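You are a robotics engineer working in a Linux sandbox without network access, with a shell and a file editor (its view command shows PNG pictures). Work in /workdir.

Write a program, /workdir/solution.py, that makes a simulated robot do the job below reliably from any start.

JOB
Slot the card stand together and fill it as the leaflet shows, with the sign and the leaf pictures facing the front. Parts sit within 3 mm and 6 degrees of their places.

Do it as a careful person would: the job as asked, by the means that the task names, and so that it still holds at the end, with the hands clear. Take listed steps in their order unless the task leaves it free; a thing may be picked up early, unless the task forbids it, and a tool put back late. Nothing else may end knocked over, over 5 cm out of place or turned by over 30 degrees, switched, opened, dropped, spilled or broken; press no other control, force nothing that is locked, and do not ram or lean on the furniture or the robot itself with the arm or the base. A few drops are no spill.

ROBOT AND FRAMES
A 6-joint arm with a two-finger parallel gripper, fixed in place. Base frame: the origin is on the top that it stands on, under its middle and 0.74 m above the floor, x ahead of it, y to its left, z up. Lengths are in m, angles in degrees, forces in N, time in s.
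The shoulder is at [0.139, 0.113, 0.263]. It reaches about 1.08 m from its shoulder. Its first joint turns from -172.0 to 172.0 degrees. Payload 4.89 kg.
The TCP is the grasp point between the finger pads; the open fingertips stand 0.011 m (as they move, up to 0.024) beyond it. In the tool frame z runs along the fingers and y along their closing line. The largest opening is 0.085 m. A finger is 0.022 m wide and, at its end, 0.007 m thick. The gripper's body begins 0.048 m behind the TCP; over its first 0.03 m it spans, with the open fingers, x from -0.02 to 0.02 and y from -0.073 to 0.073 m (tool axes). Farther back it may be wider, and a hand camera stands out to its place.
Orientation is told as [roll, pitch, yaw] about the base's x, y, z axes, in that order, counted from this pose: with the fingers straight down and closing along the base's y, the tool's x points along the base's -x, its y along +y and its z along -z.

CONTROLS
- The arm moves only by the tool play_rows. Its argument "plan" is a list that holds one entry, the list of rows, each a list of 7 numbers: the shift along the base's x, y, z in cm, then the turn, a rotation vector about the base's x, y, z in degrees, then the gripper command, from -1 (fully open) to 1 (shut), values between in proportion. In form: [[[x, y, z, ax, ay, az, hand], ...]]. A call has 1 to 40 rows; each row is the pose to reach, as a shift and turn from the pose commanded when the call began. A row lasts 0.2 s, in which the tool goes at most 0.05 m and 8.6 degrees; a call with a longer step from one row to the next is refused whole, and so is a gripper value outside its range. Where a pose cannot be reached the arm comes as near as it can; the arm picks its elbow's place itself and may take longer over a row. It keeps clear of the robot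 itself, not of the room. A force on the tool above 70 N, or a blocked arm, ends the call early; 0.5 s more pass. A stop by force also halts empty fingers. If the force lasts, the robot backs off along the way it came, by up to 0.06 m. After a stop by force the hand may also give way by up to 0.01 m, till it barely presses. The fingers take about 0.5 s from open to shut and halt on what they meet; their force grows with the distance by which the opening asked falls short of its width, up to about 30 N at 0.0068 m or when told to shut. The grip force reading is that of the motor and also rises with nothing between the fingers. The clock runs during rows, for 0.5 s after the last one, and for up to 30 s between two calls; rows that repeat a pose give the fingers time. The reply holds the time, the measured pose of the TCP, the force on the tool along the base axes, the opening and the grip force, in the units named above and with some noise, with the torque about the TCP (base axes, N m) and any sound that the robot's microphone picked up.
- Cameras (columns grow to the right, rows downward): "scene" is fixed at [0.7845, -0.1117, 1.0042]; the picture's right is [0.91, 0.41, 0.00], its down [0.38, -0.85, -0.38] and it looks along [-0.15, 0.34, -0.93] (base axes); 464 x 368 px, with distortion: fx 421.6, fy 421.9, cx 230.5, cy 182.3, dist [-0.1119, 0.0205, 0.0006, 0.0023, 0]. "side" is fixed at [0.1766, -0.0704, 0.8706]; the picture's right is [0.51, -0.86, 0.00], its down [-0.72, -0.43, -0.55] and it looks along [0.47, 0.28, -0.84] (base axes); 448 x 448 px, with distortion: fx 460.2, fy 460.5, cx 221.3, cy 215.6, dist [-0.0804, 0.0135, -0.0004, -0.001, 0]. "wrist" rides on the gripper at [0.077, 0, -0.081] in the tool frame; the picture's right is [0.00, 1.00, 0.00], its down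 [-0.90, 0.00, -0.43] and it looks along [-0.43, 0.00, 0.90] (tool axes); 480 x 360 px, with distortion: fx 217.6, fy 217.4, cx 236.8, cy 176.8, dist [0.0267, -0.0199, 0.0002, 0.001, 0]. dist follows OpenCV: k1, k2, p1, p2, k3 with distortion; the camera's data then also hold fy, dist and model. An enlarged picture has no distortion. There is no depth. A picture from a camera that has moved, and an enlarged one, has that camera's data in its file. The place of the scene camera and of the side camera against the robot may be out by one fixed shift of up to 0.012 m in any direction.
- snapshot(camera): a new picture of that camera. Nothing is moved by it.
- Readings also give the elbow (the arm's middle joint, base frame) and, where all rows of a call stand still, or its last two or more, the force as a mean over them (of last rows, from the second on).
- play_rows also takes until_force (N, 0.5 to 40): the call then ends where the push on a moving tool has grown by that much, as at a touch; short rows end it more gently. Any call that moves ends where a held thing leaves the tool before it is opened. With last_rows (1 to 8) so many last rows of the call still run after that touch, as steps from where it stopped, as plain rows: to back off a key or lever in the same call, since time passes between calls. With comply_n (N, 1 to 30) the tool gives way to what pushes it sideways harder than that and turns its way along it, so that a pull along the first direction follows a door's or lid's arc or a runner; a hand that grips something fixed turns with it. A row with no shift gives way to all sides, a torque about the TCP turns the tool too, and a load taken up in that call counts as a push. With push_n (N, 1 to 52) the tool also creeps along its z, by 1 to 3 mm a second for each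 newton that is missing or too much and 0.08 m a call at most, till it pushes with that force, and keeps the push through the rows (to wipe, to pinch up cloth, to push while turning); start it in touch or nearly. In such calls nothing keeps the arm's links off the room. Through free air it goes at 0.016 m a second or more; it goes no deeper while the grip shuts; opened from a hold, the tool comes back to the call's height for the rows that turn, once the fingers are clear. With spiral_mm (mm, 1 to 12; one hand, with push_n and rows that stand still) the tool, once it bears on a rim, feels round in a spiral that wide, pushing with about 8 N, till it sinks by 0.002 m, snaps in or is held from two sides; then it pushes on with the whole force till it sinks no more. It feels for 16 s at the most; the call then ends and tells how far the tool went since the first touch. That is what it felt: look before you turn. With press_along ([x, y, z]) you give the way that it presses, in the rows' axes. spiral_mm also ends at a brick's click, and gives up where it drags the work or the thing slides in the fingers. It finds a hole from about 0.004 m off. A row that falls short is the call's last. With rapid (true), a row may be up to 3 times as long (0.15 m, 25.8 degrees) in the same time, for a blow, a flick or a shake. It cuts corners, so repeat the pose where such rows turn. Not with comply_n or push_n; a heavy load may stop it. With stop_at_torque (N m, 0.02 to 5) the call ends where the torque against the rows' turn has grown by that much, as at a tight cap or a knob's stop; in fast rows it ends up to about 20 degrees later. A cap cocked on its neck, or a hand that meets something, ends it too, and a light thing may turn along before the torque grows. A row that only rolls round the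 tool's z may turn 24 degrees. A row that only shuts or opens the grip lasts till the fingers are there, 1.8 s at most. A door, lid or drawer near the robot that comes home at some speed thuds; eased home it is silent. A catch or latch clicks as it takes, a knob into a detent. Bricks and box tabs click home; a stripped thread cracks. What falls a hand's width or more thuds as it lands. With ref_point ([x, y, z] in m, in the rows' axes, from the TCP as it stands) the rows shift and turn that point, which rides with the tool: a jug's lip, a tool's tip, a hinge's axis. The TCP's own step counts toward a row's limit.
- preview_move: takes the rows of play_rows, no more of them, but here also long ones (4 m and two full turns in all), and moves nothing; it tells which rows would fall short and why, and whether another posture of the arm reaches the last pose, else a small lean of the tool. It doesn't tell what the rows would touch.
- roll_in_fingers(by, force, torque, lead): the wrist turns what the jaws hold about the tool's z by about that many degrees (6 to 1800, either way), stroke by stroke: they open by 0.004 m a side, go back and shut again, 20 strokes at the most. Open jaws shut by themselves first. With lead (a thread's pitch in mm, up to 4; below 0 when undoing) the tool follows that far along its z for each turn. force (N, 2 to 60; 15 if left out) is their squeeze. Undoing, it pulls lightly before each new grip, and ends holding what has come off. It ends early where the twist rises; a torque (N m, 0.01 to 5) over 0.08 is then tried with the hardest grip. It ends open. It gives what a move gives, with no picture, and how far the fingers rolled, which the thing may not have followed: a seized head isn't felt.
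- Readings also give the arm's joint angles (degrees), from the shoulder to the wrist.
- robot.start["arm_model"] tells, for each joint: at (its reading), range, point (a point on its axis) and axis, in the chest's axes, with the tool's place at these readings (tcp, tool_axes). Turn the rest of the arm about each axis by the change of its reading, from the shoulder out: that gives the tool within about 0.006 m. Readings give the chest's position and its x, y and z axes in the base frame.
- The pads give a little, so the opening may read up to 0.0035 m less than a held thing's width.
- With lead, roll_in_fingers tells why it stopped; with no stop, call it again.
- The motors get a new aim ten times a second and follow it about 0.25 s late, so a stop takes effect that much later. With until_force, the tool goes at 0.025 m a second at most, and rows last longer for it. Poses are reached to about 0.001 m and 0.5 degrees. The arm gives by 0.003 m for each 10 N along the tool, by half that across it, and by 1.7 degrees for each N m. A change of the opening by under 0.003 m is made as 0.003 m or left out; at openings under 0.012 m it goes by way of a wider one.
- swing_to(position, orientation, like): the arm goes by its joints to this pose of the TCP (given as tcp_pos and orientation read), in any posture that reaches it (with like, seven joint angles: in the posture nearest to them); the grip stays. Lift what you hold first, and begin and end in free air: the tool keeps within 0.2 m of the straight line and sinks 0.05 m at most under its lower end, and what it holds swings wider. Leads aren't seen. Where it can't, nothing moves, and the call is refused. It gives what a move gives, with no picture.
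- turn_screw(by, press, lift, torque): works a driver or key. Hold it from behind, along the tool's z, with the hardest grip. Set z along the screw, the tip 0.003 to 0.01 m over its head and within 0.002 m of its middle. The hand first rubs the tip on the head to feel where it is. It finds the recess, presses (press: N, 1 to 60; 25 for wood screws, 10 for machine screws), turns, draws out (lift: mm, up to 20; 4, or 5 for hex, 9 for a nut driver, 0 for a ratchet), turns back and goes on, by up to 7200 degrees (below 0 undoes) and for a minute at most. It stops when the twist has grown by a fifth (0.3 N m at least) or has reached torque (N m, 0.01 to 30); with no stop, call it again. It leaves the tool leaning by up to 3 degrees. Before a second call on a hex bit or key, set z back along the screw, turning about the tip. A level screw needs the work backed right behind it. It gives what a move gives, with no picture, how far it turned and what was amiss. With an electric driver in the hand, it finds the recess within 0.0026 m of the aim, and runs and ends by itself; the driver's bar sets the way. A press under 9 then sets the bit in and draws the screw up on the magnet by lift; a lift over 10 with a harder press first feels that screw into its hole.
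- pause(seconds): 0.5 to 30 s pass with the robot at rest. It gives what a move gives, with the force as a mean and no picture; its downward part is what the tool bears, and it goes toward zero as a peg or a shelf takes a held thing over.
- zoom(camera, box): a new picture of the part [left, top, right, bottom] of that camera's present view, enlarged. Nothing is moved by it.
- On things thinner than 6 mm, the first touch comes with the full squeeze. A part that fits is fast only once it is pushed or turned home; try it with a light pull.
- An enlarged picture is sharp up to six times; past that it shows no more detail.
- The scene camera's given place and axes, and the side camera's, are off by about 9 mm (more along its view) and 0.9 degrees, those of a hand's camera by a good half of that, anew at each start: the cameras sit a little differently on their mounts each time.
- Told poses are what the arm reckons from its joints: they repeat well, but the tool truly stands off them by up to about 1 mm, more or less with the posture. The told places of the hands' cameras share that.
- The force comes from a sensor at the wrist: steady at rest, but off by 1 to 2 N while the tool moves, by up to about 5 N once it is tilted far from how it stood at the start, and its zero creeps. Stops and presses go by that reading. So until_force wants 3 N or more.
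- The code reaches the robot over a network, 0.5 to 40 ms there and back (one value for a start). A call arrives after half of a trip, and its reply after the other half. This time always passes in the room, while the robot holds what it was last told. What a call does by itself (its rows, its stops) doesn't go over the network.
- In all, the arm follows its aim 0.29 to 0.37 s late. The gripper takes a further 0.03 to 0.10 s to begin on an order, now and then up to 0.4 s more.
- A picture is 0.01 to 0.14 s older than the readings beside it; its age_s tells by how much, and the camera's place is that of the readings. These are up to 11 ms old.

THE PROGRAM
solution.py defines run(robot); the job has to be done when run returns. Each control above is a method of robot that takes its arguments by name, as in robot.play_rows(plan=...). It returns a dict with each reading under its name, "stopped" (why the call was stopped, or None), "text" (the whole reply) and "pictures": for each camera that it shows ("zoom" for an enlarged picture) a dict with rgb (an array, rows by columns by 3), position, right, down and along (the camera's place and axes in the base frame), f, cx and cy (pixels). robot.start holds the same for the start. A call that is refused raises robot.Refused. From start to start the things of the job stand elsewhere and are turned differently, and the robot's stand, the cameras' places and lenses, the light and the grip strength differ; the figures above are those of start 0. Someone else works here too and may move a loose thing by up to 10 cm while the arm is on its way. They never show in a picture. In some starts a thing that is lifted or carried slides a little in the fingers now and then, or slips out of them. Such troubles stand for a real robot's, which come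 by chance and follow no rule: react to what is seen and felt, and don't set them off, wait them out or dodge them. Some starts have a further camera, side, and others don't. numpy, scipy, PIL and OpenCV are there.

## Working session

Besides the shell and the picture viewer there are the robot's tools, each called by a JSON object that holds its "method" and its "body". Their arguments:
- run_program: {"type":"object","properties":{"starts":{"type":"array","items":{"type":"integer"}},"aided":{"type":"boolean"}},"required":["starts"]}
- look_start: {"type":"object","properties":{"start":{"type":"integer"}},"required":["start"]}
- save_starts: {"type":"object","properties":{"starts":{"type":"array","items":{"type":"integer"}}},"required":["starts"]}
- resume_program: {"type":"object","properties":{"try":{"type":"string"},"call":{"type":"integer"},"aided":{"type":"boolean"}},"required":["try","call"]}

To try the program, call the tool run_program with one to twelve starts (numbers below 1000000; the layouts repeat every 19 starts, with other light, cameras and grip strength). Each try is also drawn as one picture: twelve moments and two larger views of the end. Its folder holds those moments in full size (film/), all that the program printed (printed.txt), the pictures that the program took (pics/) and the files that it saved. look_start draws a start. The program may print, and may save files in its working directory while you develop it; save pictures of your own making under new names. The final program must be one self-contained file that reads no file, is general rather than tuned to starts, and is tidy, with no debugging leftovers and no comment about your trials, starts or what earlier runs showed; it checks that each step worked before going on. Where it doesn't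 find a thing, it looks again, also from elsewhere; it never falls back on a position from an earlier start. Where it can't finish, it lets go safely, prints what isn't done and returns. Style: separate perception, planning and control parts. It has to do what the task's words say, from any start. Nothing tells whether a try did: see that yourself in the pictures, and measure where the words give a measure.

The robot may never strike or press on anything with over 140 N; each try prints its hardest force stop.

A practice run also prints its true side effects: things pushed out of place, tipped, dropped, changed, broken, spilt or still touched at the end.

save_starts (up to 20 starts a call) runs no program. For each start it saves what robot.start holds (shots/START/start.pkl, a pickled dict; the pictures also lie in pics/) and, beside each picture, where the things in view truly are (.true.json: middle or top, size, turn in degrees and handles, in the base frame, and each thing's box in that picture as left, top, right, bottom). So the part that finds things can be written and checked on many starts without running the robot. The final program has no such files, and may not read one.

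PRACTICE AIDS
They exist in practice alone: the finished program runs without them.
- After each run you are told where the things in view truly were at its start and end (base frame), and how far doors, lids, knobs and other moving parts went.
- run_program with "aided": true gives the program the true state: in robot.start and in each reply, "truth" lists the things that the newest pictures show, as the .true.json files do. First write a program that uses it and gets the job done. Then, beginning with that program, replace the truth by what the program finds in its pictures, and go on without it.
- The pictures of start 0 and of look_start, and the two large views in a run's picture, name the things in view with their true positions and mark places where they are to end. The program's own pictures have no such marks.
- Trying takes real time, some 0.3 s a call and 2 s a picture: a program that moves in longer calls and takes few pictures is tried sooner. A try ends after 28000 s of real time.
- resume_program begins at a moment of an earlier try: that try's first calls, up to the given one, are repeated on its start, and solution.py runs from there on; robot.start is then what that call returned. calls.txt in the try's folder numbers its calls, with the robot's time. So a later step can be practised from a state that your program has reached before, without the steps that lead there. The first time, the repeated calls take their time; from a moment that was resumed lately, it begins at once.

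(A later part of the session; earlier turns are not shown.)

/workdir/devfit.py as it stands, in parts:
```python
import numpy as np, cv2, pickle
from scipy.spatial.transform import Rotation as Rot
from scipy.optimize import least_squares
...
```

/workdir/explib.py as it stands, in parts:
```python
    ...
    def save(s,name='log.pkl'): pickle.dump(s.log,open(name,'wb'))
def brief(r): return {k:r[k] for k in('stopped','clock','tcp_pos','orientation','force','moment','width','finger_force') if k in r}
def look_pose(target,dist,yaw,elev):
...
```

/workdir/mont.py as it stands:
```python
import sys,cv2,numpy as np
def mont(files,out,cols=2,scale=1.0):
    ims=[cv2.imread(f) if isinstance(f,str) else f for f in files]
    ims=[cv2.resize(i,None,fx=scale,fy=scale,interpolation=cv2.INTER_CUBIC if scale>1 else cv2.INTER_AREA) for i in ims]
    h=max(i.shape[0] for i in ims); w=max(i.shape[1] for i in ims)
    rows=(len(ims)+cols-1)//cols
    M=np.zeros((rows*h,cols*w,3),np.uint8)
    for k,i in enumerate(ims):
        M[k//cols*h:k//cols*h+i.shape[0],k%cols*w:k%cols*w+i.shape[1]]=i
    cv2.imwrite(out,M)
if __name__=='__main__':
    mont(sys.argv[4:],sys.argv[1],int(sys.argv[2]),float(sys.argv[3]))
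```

```bash
cd /workdir; grep -v '^  ' runs/006_start0/printed.txt | sed -e "s/'stopped': //; s/the force on the tool changed.*got//; s/'clock'.*'tcp_pos'//; s/'moment.*'width'//; s/'finger_force'//" | cut -c1-190
```

```text
s0 grip {None, : [0.524, 0.2172, 0.0914], 'orientation': [-0.2, 0.2, 90.2], 'force': [1.2, 0.5, 1.4], : 0.0059, : 28.2}
s0 down [0.  0.1 0. ] {"stopped in row 7: ", : [0.6228, 0.2472, 0.1105], 'orientation': [-0.1, 0.1, 90.2], 'force': [-0.1, 0.2, 1.3], : 0.0059, : 28.4}
s1 grip {None, : [0.4689, 0.2172, 0.0917], 'orientation': [-0.1, 0.1, 90.2], 'force': [-0.4, -0.3, 1.2], : 0.0059, : 28.0}
s1 down [ 0.3 -0.3  0.2] {"stopped in row 7: ", : [0.6951, 0.2471, 0.1107], 'orientation': [-0.1, 0.1, 90.2], 'force': [-0.5, -0.1, 1.6], : 0.0059, : 29.0}
r0 grip {None, : [0.364, 0.0813, 0.073], 'orientation': [0.3, -0.1, 0.2], 'force': [-1.1, 2.1, 0.6], : 0.0059, : 28.8}
r0 down [0.8 0.1 6.6] {"stopped in row 9: ", : [0.6598, 0.1854, 0.1103], 'orientation': [0.1, 0.0, 0.2], 'force': [-1.4, -0.4, 1.9], : 0.0059, : 28.7}
r1 grip {None, : [0.3639, 0.1411, 0.0731], 'orientation': [0.3, -0.1, 0.2], 'force': [0.3, 2.5, 0.6], : 0.0059, : 28.7}
r1 down [-0.  -0.1  0.3] {"stopped in row 11: ", : [0.6589, 0.2112, 0.124], 'orientation': [0.1, 0.0, 0.2], 'force': [-1.7, 0.7, 1.4], : 0.0059, : 28.7}
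r2 grip {None, : [0.364, 0.2011, 0.0721], 'orientation': [0.4, 0.0, 0.1], 'force': [-0.3, 2.6, 1.2], : 0.0059, : 28.2}
r2 down [-0.8 -0.1 -0.6] {"stopped in row 12: ", : [0.658, 0.2371, 0.1431], 'orientation': [0.1, 0.0, 0.2], 'force': [-0.5, 0.0, 1.3], : 0.0059, : 28.3}
r3 grip {None, : [0.3641, 0.2612, 0.073], 'orientation': [0.4, 0.0, 0.1], 'force': [-0.5, 2.3, 0.9], : 0.0059, : 28.4}
r3 down [0.8 0.1 0.2] {"stopped in row 12: ", : [0.6595, 0.2633, 0.1639], 'orientation': [0.1, 0.0, 0.2], 'force': [-1.1, 0.1, 0.5], : 0.0059, : 29.0}
r4 grip {None, : [0.3629, 0.321, 0.073], 'orientation': [0.3, 0.0, 0.1], 'force': [-0.8, 2.4, 2.0], : 0.0059, : 28.9}
r4 down [0.  0.2 0.1] {"stopped in row 12: ", : [0.6586, 0.2894, 0.1838], 'orientation': [0.1, 0.0, 0.2], 'force': [-0.4, 0.5, 1.9], : 0.0059, : 28.1}
b0 grip {None, : [0.9401, 0.1478, 0.0945], 'orientation': [-0.6, -0.2, 0.1], 'force': [-1.0, -3.4, 2.3], : 0.0164, : 29.7}
b0 down [ 1.  -0.6 18.2] {"stopped in row 3: ", : [0.66, 0.1977, 0.1822], 'orientation': [0.5, -0.6, 0.3], 'force': [-0.9, -0.1, -0.3], : 0.0148, : 29.6}
b1 grip {None, : [0.8231, 0.2673, 0.0951], 'orientation': [-0.4, -0.2, 0.3], 'force': [0.3, 0.8, 1.4], : 0.0148, : 30.0}
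b1 down [-0.2 -0.2  2.1] {"stopped in row 14: ", : [0.6587, 0.2241, 0.1861], 'orientation': [-0.4, -0.2, 0.3], 'force': [-1.0, 0.0, 1.7], : 0.0148, : 29.7}
b2 grip {None, : [0.8242, 0.1377, 0.0937], 'orientation': [-0.1, -0.1, 0.3], 'force': [-0.9, 0.6, 1.6], : 0.0148, : 29.6}
b2 down [0.6 0.1 0.6] {"stopped in row 14: ", : [0.6593, 0.2503, 0.2046], 'orientation': [-0.1, -0.1, 0.3], 'force': [-0.5, 0.9, 1.7], : 0.0148, : 30.2}
b3 grip {None, : [0.9114, 0.2656, 0.0937], 'orientation': [0.2, 0.0, 0.4], 'force': [-1.5, 2.2, 1.1], : 0.0151, : 29.8}
b3 down [-0.   0.4  0.1] {"stopped in row 4: ", : [0.6586, 0.2766, 0.2241], 'orientation': [0.1, -0.4, 0.3], 'force': [-1.2, 0.3, 1.7], : 0.0148, : 29.6}
```

View /workdir/runs/006_start0/film.png

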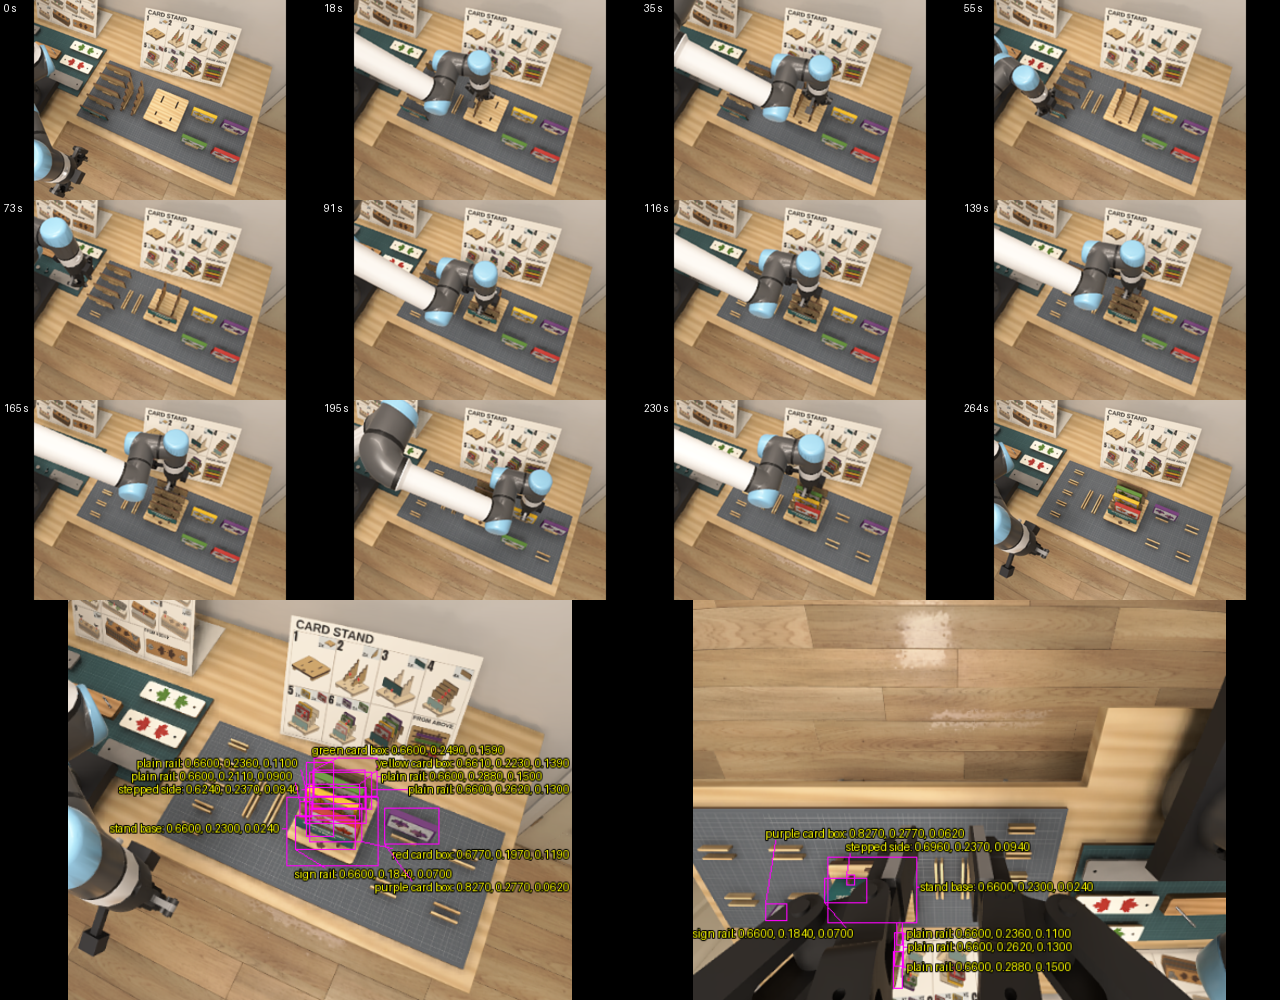

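```bash
cd /workdir; python3 -c "
import pickle,cv2
from mont import mont
L=pickle.load(open('runs/006_start0/log.pkl','rb'))
sel=[l for l in L if l['tag'] in('r0pre','r2over','r2after','b1over','b1pre')]
sel=[l for l in sel if not(l['tag'].endswith('pre') and l['box'])]+[L[-1]]
ims=[l['pic']['rgb'][:,:,::-1].copy() for l in sel]
mont(ims,'pics/a.png',4,.9)
"
```

```text
(no output)
```

View /workdir/pics/a.png

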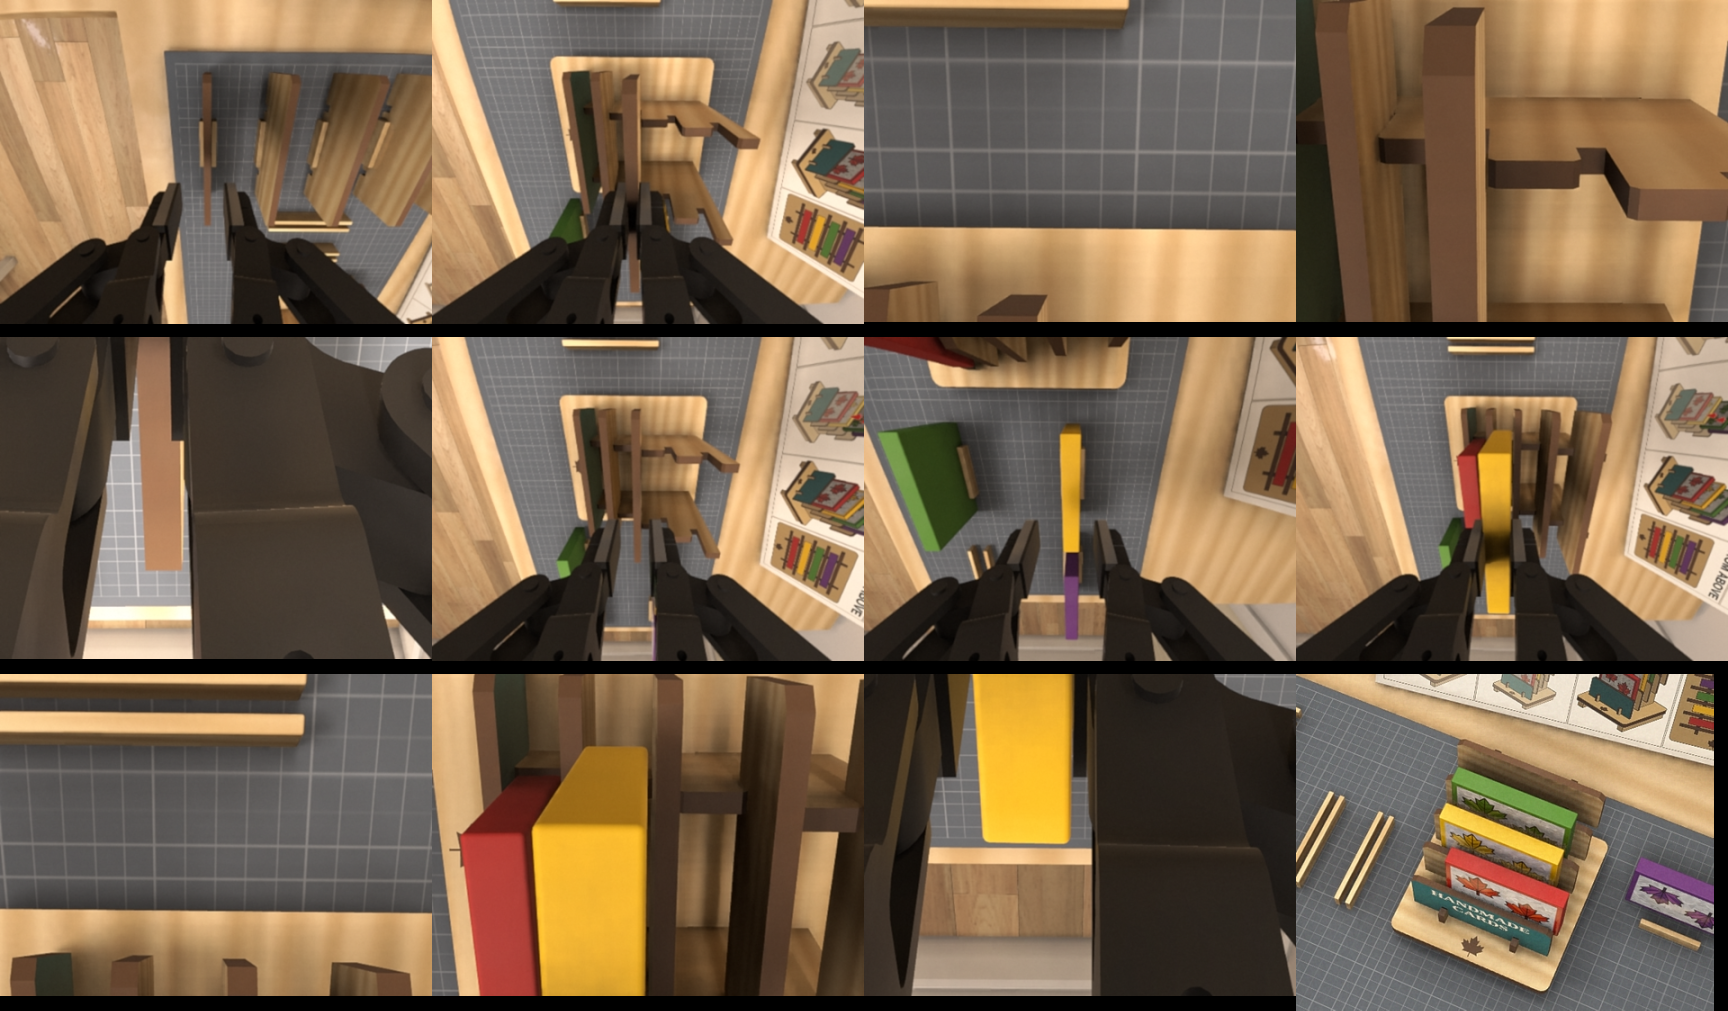

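```bash
mkdir -p /workdir/src; cd /workdir/src; cat > 0_head.py <<'EOF'
"""Slot the card stand together and fill it as its leaflet shows.

Perception fits polyhedral models of the parts to edges in the pictures, planning picks grasps
and paths that the arm reaches without touching anything, and control plays them with force
guards. Lengths are in metres and angles in radians unless a name says otherwise; a pose is a
4 x 4 matrix.
"""
import itertools
from dataclasses import dataclass

import cv2
import numpy as np
from scipy.ndimage import gaussian_filter1d
from scipy.spatial.transform import Rotation

MM = 0.001
DEG = np.pi / 180

EOF
cat > 1_geometry.py <<'EOF'

# ======================================================================================
# Geometry
# ======================================================================================

def pose(position=(0, 0, 0), turn=(0, 0, 0)):
    """The pose with this position and rotation vector."""
    result = np.eye(4)
    result[:3, :3] = cv2.Rodrigues(np.array(turn, float))[0]
    result[:3, 3] = position
    return result


def shifted(frame, shift):
    """A pose moved along the axes that it is given in."""
    return pose(shift) @ frame


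def inverse(frame):
    result = np.eye(4)
    result[:3, :3] = frame[:3, :3].T
    result[:3, 3] = -frame[:3, :3].T @ frame[:3, 3]
    return result


def apply(frame, points):
    return np.asarray(points) @ frame[:3, :3].T + frame[:3, 3]


def turn_of(frame):
    return Rotation.from_matrix(frame[:3, :3]).as_rotvec()


def yaw_of(frame):
    return np.arctan2(frame[1, 0], frame[0, 0])


def gap(first, second):
    """Distance and angle between two poses."""
    change = inverse(first) @ second
    return np.linalg.norm(change[:3, 3]), np.linalg.norm(turn_of(change))


def blend(first, second, share):
    """The pose that share of the way from one pose to another."""
    result = pose(turn=share * turn_of(second @ inverse(first))) @ first
    result[:3, 3] = first[:3, 3] + share * (second[:3, 3] - first[:3, 3])
    return result


def unit(vectors):
    return vectors / np.maximum(np.linalg.norm(vectors, axis=-1, keepdims=True), 1e-12)


def grid(*axes):
    """All combinations of the values along these axes, one to a row."""
    return np.stack(np.meshgrid(*axes, indexing="ij"), -1).reshape(-1, len(axes))


def steps(reach, step):
    """Evenly spaced values from -reach to reach, zero among them."""
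    count = int(round(reach / step))
    return step * np.arange(-count, count + 1)


class Solid:
    """A union of convex pieces, each a set of half spaces (normal, offset)."""
    PLANES = 12

    def __init__(self, planes=None):
        self.planes = np.zeros((0, self.PLANES, 4)) if planes is None else planes

    @classmethod
    def hull(cls, points):
        planes = np.unique(ConvexHull(points).equations.round(7), axis=0)
        return cls(np.resize(planes, (cls.PLANES, 4))[None])

    @classmethod
    def box(cls, low, high):
        return cls.hull(grid(*zip(low, high)))

    @classmethod
    def union(cls, solids):
        return cls(np.concatenate([cls().planes] + [solid.planes for solid in solids]))

    def at(self, frame):
        normals = self.planes[..., :3] @ frame[:3, :3].T
        offsets = self.planes[..., 3] - normals @ frame[:3, 3]
        return Solid(np.concatenate([normals, offsets[..., None]], -1))

    def heights(self, points):
        """How far each point lies outside each plane of each piece."""
        return np.tensordot(points, self.planes[..., :3], (-1, -1)) + self.planes[..., 3]

    def clearance(self, points):
        """A lower bound on each point's distance from the solid; negative inside it."""
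        return self.heights(points).max(-1).min(-1, initial=np.inf)

    def hides(self, points, eye):
        """Which points have the solid between them and the eye."""
        start, end = self.heights(points), self.heights(eye)
        crossing = start / np.where(abs(start - end) < 1e-12, 1e-12, start - end)
        enters = np.where(start > 0, np.where(end > 0, 2, crossing), 0).max(-1)
        leaves = np.where((start <= 0) & (end > 0), crossing, 1).min(-1)
        return (enters < leaves).any(-1)


class Shape:
    """Points on a part's edges, and the solid that the part fills.

    For each point, `edges` holds its place, the edge's direction, the normals of the two faces
    that meet there, and the vectors that span these two faces.
    """

    def __init__(self, edges, solid):
        self.edges, self.solid = edges, solid
        self.points, self.tangents = edges[:, 0], edges[:, 1]
        self.normals, self.spans = edges[:, 2:4], edges[:, 4:6]

    @classmethod
    def union(cls, shapes):
        return cls(np.concatenate([shape.edges for shape in shapes]),
                   Solid.union(shape.solid for shape in shapes))

    def at(self, frame):
        edges = self.edges @ frame[:3, :3].T
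        edges[:, 0] += frame[:3, 3]
        return Shape(edges, self.solid.at(frame))

    def only(self, chosen):
        return Shape(self.edges[chosen], self.solid)


def edge_points(start, end, normals, spans):
    """Rows of Shape.edges along one straight edge."""
    length = np.linalg.norm(end - start)
    count = int(np.clip(length / (3.5 * MM), 4, 24)) if length > 4 * MM else 0
    rim = 1.5 * MM / length
    return [[start + share * (end - start), unit(end - start), *normals, *spans]
            for share in np.linspace(rim, 1 - rim, count)]


def plate(outline, thickness):
    """A plate in the x-z plane with this anticlockwise outline, which has no overhangs in z."""
    corners = np.array([[x, 0, z] for x, z in outline], float)
    across = np.array([0, thickness, 0])
    runs = np.roll(corners, -1, 0) - corners
    outward = unit(np.cross([0, 1, 0], runs))
    edges = []
    for i, corner in enumerate(corners):
        for face in (-1, 1):
            start = corner + face * across / 2
            edges += edge_points(start, start + runs[i], [outward[i], face * unit(across)],
                                 [-face * across, -10 * MM * outward[i]])
        if np.cross(runs[i - 1], runs[i])[1] < 0:
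            edges += edge_points(corner - across / 2, corner + across / 2,
                                 [outward[i - 1], outward[i]], [-runs[i - 1], runs[i]])
    cuts = np.unique(corners[abs(runs[:, 0]) < 1e-9, 0].round(7))
    pieces = []
    for left, right in zip(cuts, cuts[1:]):
        column = []
        for corner, run in zip(corners, runs):
            low, high = sorted([corner[0], corner[0] + run[0]])
            if min(high, right) - max(low, left) > 1e-6:
                column += [corner + run * (x - corner[0]) / run[0]
                           for x in (max(low, left), min(high, right))]
        pieces.append(Solid.hull(np.vstack([column - across / 2, column + across / 2])))
    return Shape(np.array(edges), Solid.union(pieces))

EOF
sed -i 's/^from scipy.spatial.transform import Rotation/from scipy.spatial import ConvexHull\nfrom scipy.spatial.transform import Rotation/' 0_head.py
cat > 2_kit.py <<'EOF'

# ======================================================================================
# The kit and its leaflet
# ======================================================================================
# A part's own frame lies at the middle of its foot with z up. Sides, rails and boxes run along
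# their x; a side rises toward +x, and the front of the base, a rail or a box is at -y.

PLY = 6 * MM
BASE_WIDTH, BASE_DEPTH, BASE_HEIGHT = 160 * MM, 163 * MM, 30 * MM
SLOT_WIDTH = 6.5 * MM
SLOT_PLAY = 0.35 * MM
SIDE_OFFSET, SIDE_SETBACK = 36 * MM, 6 * MM
SIDE_LENGTH, SIDE_HEIGHT = 130 * MM, 132 * MM
TABS = ((-50.5 * MM, -32.5 * MM), (14.5 * MM, 50.5 * MM))
TAB_DEPTH = 11.5 * MM
FIRST_NOTCH, STEP_RUN, STEP_RISE = -52.5 * MM, 26 * MM, 20 * MM
NOTCH_FLOOR, NOTCH_DEPTH, NOTCH_WIDTH = 20.5 * MM, 11.5 * MM, 6.6 * MM
LEAD_IN = 1.5 * MM
RAIL_LENGTH, RAIL_HEIGHT, RAIL_CORNER, RAIL_NOTCH = 136 * MM, 60 * MM, 5 * MM, 8 * MM
BOX_LENGTH, BOX_THICKNESS, BOX_HEIGHT = 108 * MM, 15 * MM, 78 * MM
HOLDER_HEIGHT = 16 * MM


def base_shape():
    up = np.array([0, 0, 1.0])
    half = np.array([BASE_WIDTH / 2, BASE_DEPTH / 2])
    rims = [(-half, half, 9 * MM, 1)]
    for x, (front, back) in itertools.product((-SIDE_OFFSET, SIDE_OFFSET), TABS):
        rims.append(([x - SLOT_WIDTH / 2, SIDE_SETBACK + front - SLOT_PLAY],
                     [x + SLOT_WIDTH / 2, SIDE_SETBACK + back + SLOT_PLAY], 0, -1))
    edges = []
    for low, high, rounding, outside in rims:
        corners = np.array([[low[0], low[1], BASE_HEIGHT], [high[0], low[1], BASE_HEIGHT],
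                            [high[0], high[1], BASE_HEIGHT], [low[0], high[1], BASE_HEIGHT]])
        for start, end in zip(corners, np.roll(corners, -1, 0)):
            along = unit(end - start)
            wall = outside * np.cross(along, up)
            edges += edge_points(start + rounding * along, end - rounding * along,
                                 [up, wall], [-20 * MM * wall, -20 * MM * up])
    return Shape(np.array(edges), Solid.box([*-half, 0], [*half, BASE_HEIGHT]))


def side_shape():
    end = SIDE_LENGTH / 2
    outline = [(-end, TAB_DEPTH)]
    for front, back in TABS:
        outline += [(front, TAB_DEPTH), (front, 0), (back, 0), (back, TAB_DEPTH)]
    outline += [(end, TAB_DEPTH), (end, SIDE_HEIGHT)]
    for level in range(4, -1, -1):
        front = FIRST_NOTCH + level * STEP_RUN - NOTCH_WIDTH / 2
        back = front + NOTCH_WIDTH
        floor = NOTCH_FLOOR + level * STEP_RISE
        low, high = floor + NOTCH_DEPTH, floor + NOTCH_DEPTH + STEP_RISE
        outline += [(back + LEAD_IN, high), (back, high - LEAD_IN), (back, floor),
                    (front, floor), (front, low - LEAD_IN), (front - LEAD_IN, low)]
    return plate(outline + [(-end, NOTCH_FLOOR + NOTCH_DEPTH)], PLY)


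def rail_shape():
    end = RAIL_LENGTH / 2
    outline = [(-end, 0)]
    for middle in (-SIDE_OFFSET, SIDE_OFFSET):
        left, right = middle - NOTCH_WIDTH / 2, middle + NOTCH_WIDTH / 2
        outline += [(left, 0), (left, RAIL_NOTCH), (right, RAIL_NOTCH), (right, 0)]
    outline += [(end, 0), (end, RAIL_HEIGHT - RAIL_CORNER), (end - RAIL_CORNER, RAIL_HEIGHT),
                (RAIL_CORNER - end, RAIL_HEIGHT), (-end, RAIL_HEIGHT - RAIL_CORNER)]
    return plate(outline, PLY)


def box_shape():
    end = BOX_LENGTH / 2
    return plate([(-end, 0), (end, 0), (end, BOX_HEIGHT), (-end, BOX_HEIGHT)], BOX_THICKNESS)

EOF
cat > 3_view.py <<'EOF'

# ======================================================================================
# Perception: pictures and model fitting
# ======================================================================================

GAMMA = 2.2
TO_LIGHT = ((np.arange(256) / 255) ** GAMMA).astype(np.float32)


class View:
    """A picture with its camera. `blind` is what of the robot may stand in the way."""

    def __init__(self, picture, mount=np.eye(4), blind=Solid()):
        axes = np.array([picture["right"], picture["down"], picture["along"]], float).T
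        self.told = pose(picture["position"], Rotation.from_matrix(axes).as_rotvec())
        self.pose = self.told @ mount
        self.blind = blind
        self.rgb = np.ascontiguousarray(picture["rgb"])
        self.size = np.array(self.rgb.shape[1::-1])
        self.focal = np.array([picture["f"], picture.get("fy", picture["f"])], float)
        self.centre = np.array([picture["cx"], picture["cy"]], float)
        self.lens = np.array(picture.get("dist", np.zeros(5)), float)

    @property
    def eye(self):
        return self.pose[:3, 3]

    def pixels(self, seen):
        """Where points given in the camera's own frame lie in the picture."""
        flat = np.clip(seen[..., :2] / np.maximum(seen[..., 2:], 1e-4), -1.6, 1.6)
        if self.lens.any():
            k1, k2, p1, p2, k3 = self.lens
            x, y = flat[..., 0], flat[..., 1]
            r2 = np.minimum(x * x + y * y, 2.2)
            scale = 1 + r2 * (k1 + r2 * (k2 + r2 * k3))
            flat = np.stack([x * scale + 2 * p1 * x * y + p2 * (r2 + 2 * x * x),
                             y * scale + 2 * p2 * x * y + p1 * (r2 + 2 * y * y)], -1)
        return flat * self.focal + self.centre

    def project(self, points):
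        return self.pixels(apply(inverse(self.pose), points))

    def contains(self, pixels, border=0):
        return ((pixels >= border) & (pixels <= self.size - 1 - border)).all(-1)

    def scale(self, points):
        """Pixels to a metre at these points."""
        return self.focal[0] / np.maximum(apply(inverse(self.pose), points)[..., 2], 1e-3)

    def across(self, points, tangents):
        """The pixels of edge points and the edges' normals in the picture."""
        pixels = self.project(points)
        along = unit(self.project(points + 0.1 * MM * tangents) - pixels)
        return pixels, np.stack([-along[..., 1], along[..., 0]], -1)

    def visible(self, shape, others=Solid()):
        """Which of a placed shape's edge points show as edges of their own."""
        pixels, normals = self.across(shape.points, shape.tangents)
        sight = unit(self.eye - shape.points)
        facing = np.einsum("nfk,nk->nf", shape.normals, sight) > 0
        widths = abs(np.einsum("nfk,nk->nf", self.project(shape.points[:, None] + shape.spans)
                               - pixels[:, None], normals))
        crowded = facing.all(1) & (widths.min(1) < 3)
        end_on = abs((shape.tangents * sight).sum(1)) > 0.992
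        shown = facing.any(1) & ~crowded & ~end_on & self.contains(pixels, 4)
        lifted = shape.points[shown] + 0.3 * MM * shape.normals[shown].sum(1)
        shown[shown] = ~Solid.union([shape.solid, others, self.blind]).hides(lifted, self.eye)
        return shown

    def find_edges(self, pixels, normals, reach):
        """Offsets along the normals to the nearest clear edge within reach; NaN if there is none."""
        spacing, flank = 0.5, 5
        half = int(np.ceil(reach / spacing)) + flank + 1
        offsets = spacing * np.arange(-half, half + 1)
        line = pixels[:, None] + offsets[:, None] * normals[:, None]
        along = np.stack([normals[:, 1], -normals[:, 0]], -1)[:, None]
        image = self.rgb.astype(np.float32)
        profile = np.mean([cv2.remap(image, (line + k * along).astype(np.float32), None,
                                     cv2.INTER_LINEAR, borderMode=cv2.BORDER_REPLICATE)
                           for k in (-1, 0, 1)], 0)
        slope = np.linalg.norm(gaussian_filter1d(profile, 1.6, axis=1, order=1), axis=2) / spacing
        peaks = (slope >= np.roll(slope, 1, 1)) & (slope > np.roll(slope, -1, 1))
        peaks &= (slope > 3) & (abs(offsets) <= reach)
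        merit = peaks * np.sqrt(slope) * np.exp(-(offsets / reach) ** 2)
        best = np.clip(merit.argmax(1), flank, 2 * half - flank)
        window = best[:, None] + np.arange(-flank, flank + 1)
        light = (profile[np.arange(len(best))[:, None], window] / 255) ** GAMMA
        step = light[:, -1] - light[:, 0]
        risen = np.einsum("nsc,nc->ns", light - light[:, :1], step) / ((step ** 2).sum(1)[:, None] + 1e-9)
        correction = spacing * (flank + 0.5 - np.clip(risen, -0.2, 1.2).sum(1))
        return np.where(peaks.any(1), offsets[best] + np.clip(correction, -1, 1), np.nan)


@dataclass
class Fit:
    """A fitted pose, the share of its edge points that lie on edges, and how many these are."""
    pose: np.ndarray
    support: float
    count: int


def adjust(shape, views, arrange, spread, others=Solid(), reaches=(8, 4, 2.5), slack=0.06 * MM):
    """Find the parameters that lay a shape's edges on those in the views.

    arrange(parameters, view) gives the poses of the shape and of the camera. The parameters
    begin at zero and are expected within `spread`; `slack` is how well model and views agree.
    Returns them with the share and the number of the edge points that were confirmed.
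    """
    spread = np.asarray(spread, float)
    parameters = np.zeros(len(spread))
    confirmed = np.zeros(0, bool)

    def misses(values):
        result = []
        for view, points, targets, normals, _ in matches:
            part, camera = arrange(values, view)
            result.append(((view.pixels(apply(inverse(camera) @ part, points)) - targets) * normals).sum(1))
        return np.concatenate(result)

    for reach in reaches:
        matches = []
        for view in views:
            part, view.pose = arrange(parameters, view)
            placed = shape.at(part)
            shown = view.visible(placed, others)
            if shown.any():
                pixels, normals = view.across(placed.points[shown], placed.tangents[shown])
                noise = np.hypot(0.35, slack * view.scale(placed.points[shown]))
                offsets = view.find_edges(pixels, normals, max(reach, 2.5 * np.median(noise)))
                matches.append((view, shape.points[shown], pixels + offsets[:, None] * normals, normals, noise))
        if not matches:
            break
        noise = np.concatenate([match[-1] for match in matches])
        for narrowing in (1, 0.7, 0.5, 0.5):
            errors = misses(parameters)
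            found = np.isfinite(errors)
            slopes = np.stack([(misses(parameters + 1e-5 * axis) - errors) / 1e-5
                               for axis in np.eye(len(spread))], 1)[found]
            limit = np.maximum(3.5 * noise, 1.5 * narrowing * reach)[found]
            weights = np.maximum(1 - (errors[found] / limit) ** 2, 0) ** 2 / noise[found] ** 2 / 4
            parameters -= np.linalg.solve(slopes.T * weights @ slopes + np.diag(spread ** -2),
                                          slopes.T * weights @ errors[found] + parameters / spread ** 2)
        confirmed = abs(misses(parameters)) < 2.5 * noise
    for view in views:
        view.pose = arrange(parameters, view)[1]
    return parameters, confirmed.sum() / max(len(confirmed), 1), int(confirmed.sum())


def fit_pose(shape, guess, views, spread, **options):
    """Refine a shape's pose; spread is the leeway along and about the shape's own axes."""
    def arrange(values, view):
        return guess @ pose(values[:3], values[3:]), view.pose

    values, support, count = adjust(shape, views, arrange, spread, **options)
    return Fit(guess @ pose(values[:3], values[3:]), support, count)

EOF
cd ..; cat > dev.py <<'EOF'
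import glob,pickle,cv2,numpy as np,os
np.set_printoptions(precision=2,suppress=True,linewidth=170)
_src=''.join(open(f).read() for f in sorted(glob.glob('/workdir/src/[0-9]*.py')))
open('/tmp/_sol.py','w').write(_src)
exec(compile(_src,'/tmp/_sol.py','exec'))
from mont import mont
def overlay(view,placed,others=Solid(),scale=2,img=None,col=(0,255,0)):
    im=cv2.resize(view.rgb[:,:,::-1],None,fx=scale,fy=scale,interpolation=cv2.INTER_CUBIC) if img is None else img
    s=view.visible(placed,others)
    if s.any():
        px,n=view.across(placed.points[s],placed.tangents[s]); o=view.find_edges(px,n,2.5)
        for p,k in zip(px,o):
            cv2.circle(im,tuple(int(v) for v in ((p+.5)*scale-.5)*16),20,col if abs(k)<1.2 else (0,0,255),-1,cv2.LINE_AA,4)
    return im
def fmt(T): return np.r_[T[:3,3]*1000,turn_of(T)/DEG]
def tool_of(l):
    T=np.eye(4); T[:3,:3]=l['R']; T[:3,3]=l['p']; return T
EOF
cat > t1.py <<'EOF'
from dev import *
he=np.load('he0.npy'); mount=pose(he[:3],he[3:])
L4=pickle.load(open('runs/004_start0/log.pkl','rb')); L6=pickle.load(open('runs/006_start0/log.pkl','rb'))
V=[View(l['pic'],mount) for l in L4 if l['tag'] in('side','sidez','sidezz')]
g=pose([.524,.2072,.0097],[0,0,90.25*DEG]); sp=[.003]*3+[.02]*3
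S=side_shape(); S=S.only(S.points[:,2]>.017)
f=fit_pose(S,g,V,sp,slack=.15*MM); print(fmt(f.pose),f.support,f.count)
ims=[overlay(v,S.at(f.pose)) for v in (V[1],V[4],V[3],V[10])]
mont(ims,'pics/a.png',2,.9)
# fit of the dimensions
import dev
from scipy.optimize import least_squares
def dims(fn,names,T,V,sel):
    x0=np.array([getattr(dev,n) for n in names]); x=np.r_[x0,np.zeros(6)]
    def build(x):
        for n,v in zip(names,x): setattr(dev,n,v)
        if 'NOTCH_DEPTH' in names: dev.SIDE_HEIGHT=dev.NOTCH_FLOOR+dev.NOTCH_DEPTH+5*dev.STEP_RISE
        return fn().at(T@pose(x[-6:-3],x[-3:]))
    for it in range(4):
        P=build(x); obs=[]
        for v in V:
            s=v.visible(P)&sel(fn().points); px,n=v.across(P.points[s],P.tangents[s])
            if s.sum()==0: continue
            o=v.find_edges(px,n,4); k=np.isfinite(o); obs.append((v,np.flatnonzero(s)[k],(px+o[:,None]*n)[k],n[k]))
        def res(x):
            P=build(x); return np.concatenate([((v.project(P.points[i])-t)*n).sum(1) for v,i,t,n in obs])
        r0=res(x); J=np.stack([(res(x+1e-7*e)-r0)/1e-7 for e in np.eye(len(x))],1); w=1/(1+(r0/.6)**2)
        pr=np.r_[np.full(len(names),1e4),1e4,1e4,1e4 if 'RAIL_HEIGHT' not in names else 1e4,10,10,10]
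        x=x-np.linalg.solve(J.T*w@J+np.diag(pr),J.T*w@r0)
    print(dict(zip(names,(x*1000).round(2).tolist())),fmt(T@pose(x[-6:-3],x[-3:])),np.median(abs(r0)))
dims(side_shape,['PLY','SIDE_LENGTH','TAB_DEPTH','FIRST_NOTCH','STEP_RUN','STEP_RISE','NOTCH_DEPTH','NOTCH_WIDTH','LEAD_IN'],f.pose,V,lambda p:(p[:,2]>.017)|(abs(p[:,0])>.053))
V=[View(l['pic'],mount) for l in L4 if l['tag'] in('rail','railz','railzz')]+[View(l['pic'],mount) for l in L6 if l['tag']=='r0pre']
R=rail_shape(); f=fit_pose(R,pose([.364,.0808,.0097]),V,sp,slack=.15*MM); print(fmt(f.pose),f.support,f.count)
dims(rail_shape,['PLY','RAIL_LENGTH','RAIL_HEIGHT','RAIL_CORNER','RAIL_NOTCH','NOTCH_WIDTH','SIDE_OFFSET'],f.pose,V,lambda p:(p[:,2]>.017)|(abs(p[:,0])>.028))
EOF
python3 t1.py
```

```text
[524.5  208.48   8.76  -0.23  -0.51  89.77] 0.8531561461794019 1284
{'PLY': 6.05, 'SIDE_LENGTH': 130.21, 'TAB_DEPTH': 11.4, 'FIRST_NOTCH': -53.05, 'STEP_RUN': 25.99, 'STEP_RISE': 20.01, 'NOTCH_DEPTH': 11.98, 'NOTCH_WIDTH': 6.68, 'LEAD_IN': 1.58} [523.94 208.75   8.54   0.07  -0.08  90.17] 0.4189243316650545
[364.12  81.81   9.15  -0.36  -0.21   0.18] 0.8598870056497175 761
{'PLY': 6.1, 'RAIL_LENGTH': 136.31, 'RAIL_HEIGHT': 60.05, 'RAIL_CORNER': 5.0, 'RAIL_NOTCH': 7.97, 'NOTCH_WIDTH': 6.74, 'SIDE_OFFSET': 36.06} [364.08  82.09   9.13  -0.12  -0.17   0.21] 0.2858105897903499
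```

View /workdir/pics/a.png

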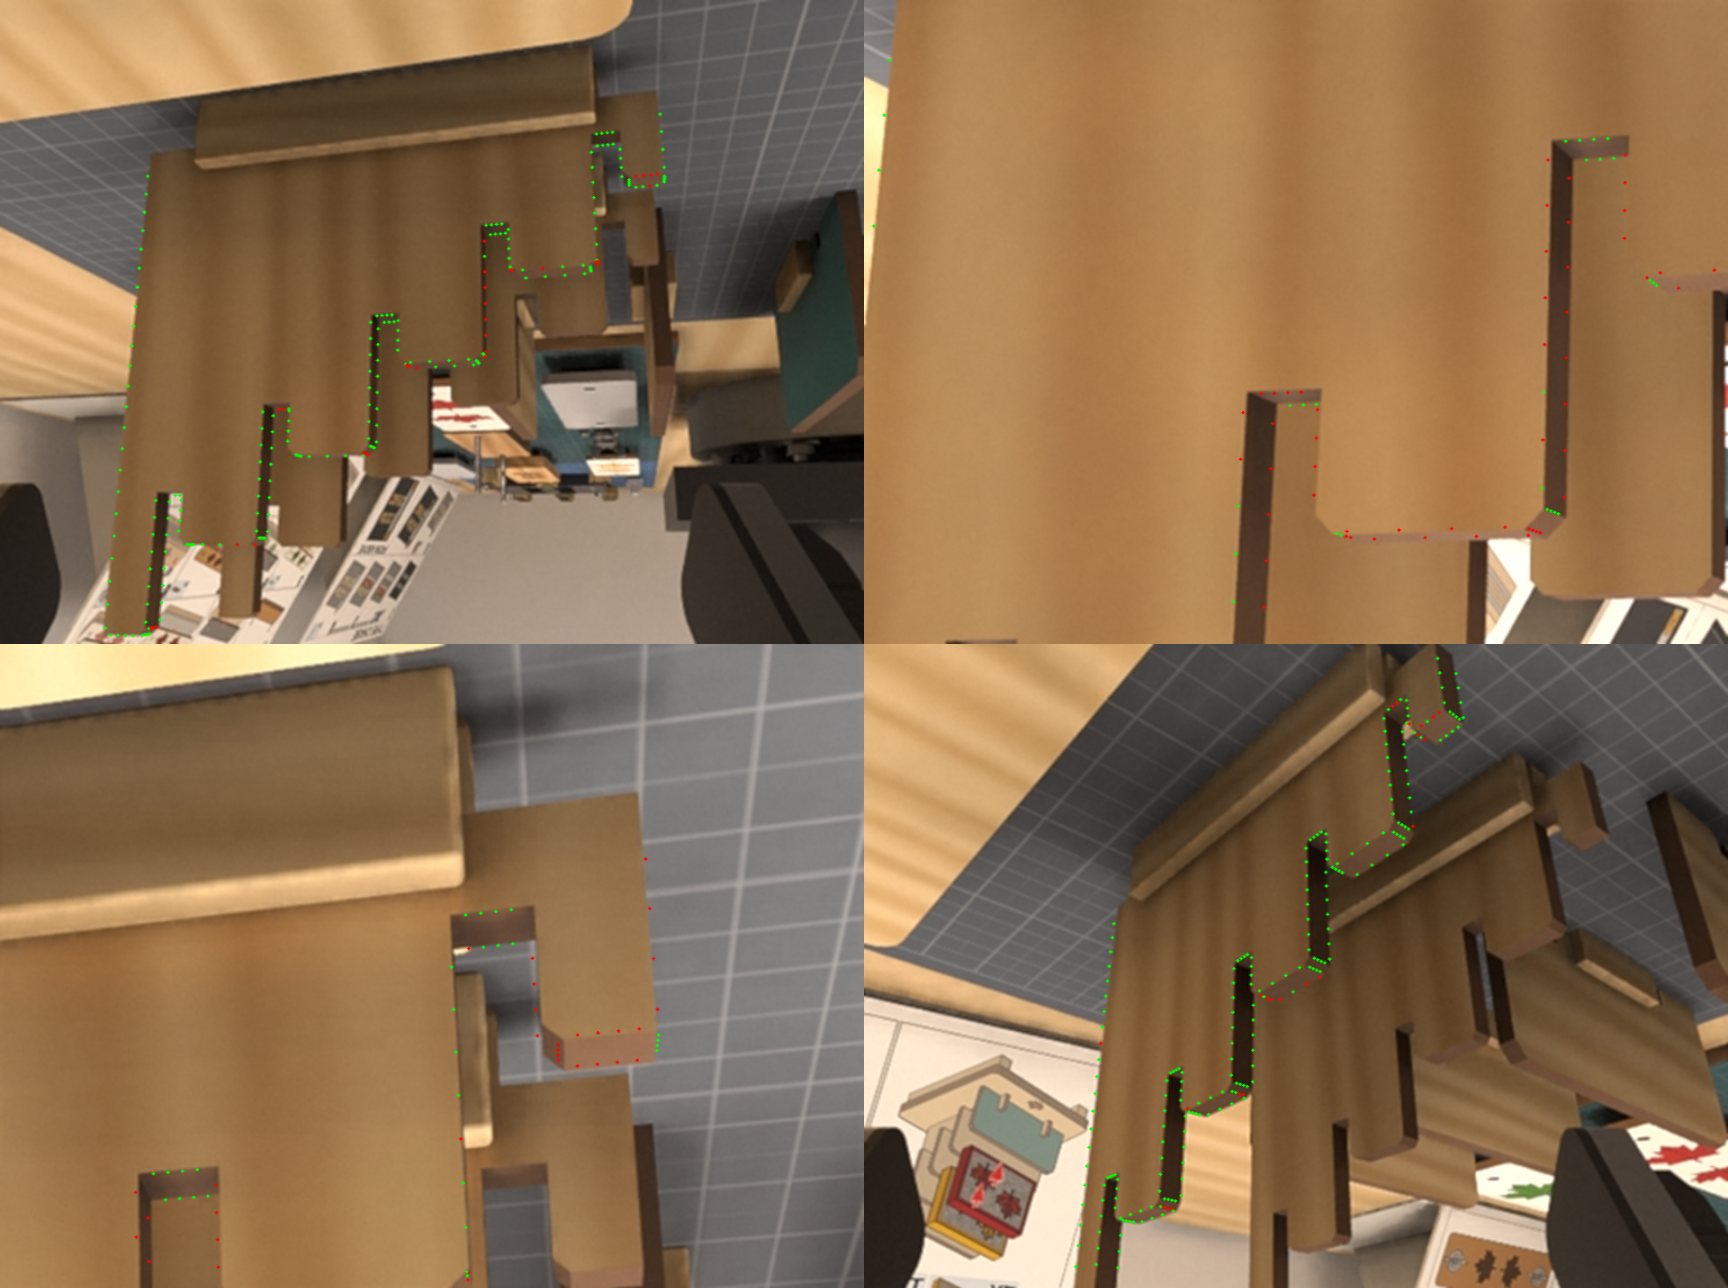

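```bash
cd /workdir; sed -i 's/^TAB_DEPTH = .*/TAB_DEPTH = 11 * MM/; s/^FIRST_NOTCH, STEP_RUN, STEP_RISE = .*/FIRST_NOTCH, STEP_RUN, STEP_RISE = -53 * MM, 26 * MM, 20 * MM/; s/^NOTCH_FLOOR, NOTCH_DEPTH, NOTCH_WIDTH = .*/NOTCH_FLOOR, NOTCH_DEPTH, NOTCH_WIDTH = 20 * MM, 12 * MM, 6.7 * MM/' src/2_kit.py
cat > t2.py <<'EOF'
from dev import *
he=np.load('he0.npy'); mount=pose(he[:3],he[3:])
L4=pickle.load(open('runs/004_start0/log.pkl','rb')); L6=pickle.load(open('runs/006_start0/log.pkl','rb'))
def finger_hulls(w):
    h=w/2; tip=0.024-0.013*(w/0.085)**2.6
    out=[]
    for s in(-1,1):
        out.append(grid([-.0115,.0115],[s*(h-.0003),s*(h+.008)],[tip-.038,tip+.0005]))
        rear=tip-.036
        out.append(np.vstack([grid([-.0145,.0145],[s*(h+.002),s*(h+.025)],[rear+.004]),grid([-.0145,.0145],[s*(h+.002),s*(h+.025)],[rear-.015])]))
        out.append(np.vstack([grid([-.0145,.0145],[s*(h+.012),s*(h+.024)],[rear+.002]),grid([-.0145,.0145],[s*(.058+.15*w),s*(.064+.15*w)],[-.052]),]))
        out.append(np.vstack([grid([-.020,.020],[s*(h+.003),s*(h+.023)],[rear-.008]),grid([-.020,.020],[s*.005,s*.022],[-.07])]))
    return out
ims=[]
for l in [L4[0]]+[[l for l in L6 if l['tag']==t][0] for t in('r0pre','r2over','b1over')]:
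    v=View(l['pic'],mount); im=cv2.resize((255*(v.rgb[:,:,::-1]/255.)**.55).astype(np.uint8),None,fx=2,fy=2,interpolation=cv2.INTER_CUBIC)
    for H in finger_hulls(l['width']):
        px=v.project(apply(tool_of(l),H)); cv2.polylines(im,[cv2.convexHull((px*2+.5).astype(np.int32))],True,(0,255,0),1)
    ims.append(im[330:])
mont(ims,'pics/a.png',2,1)
EOF
python3 t2.py
```

```text
(no output)
```

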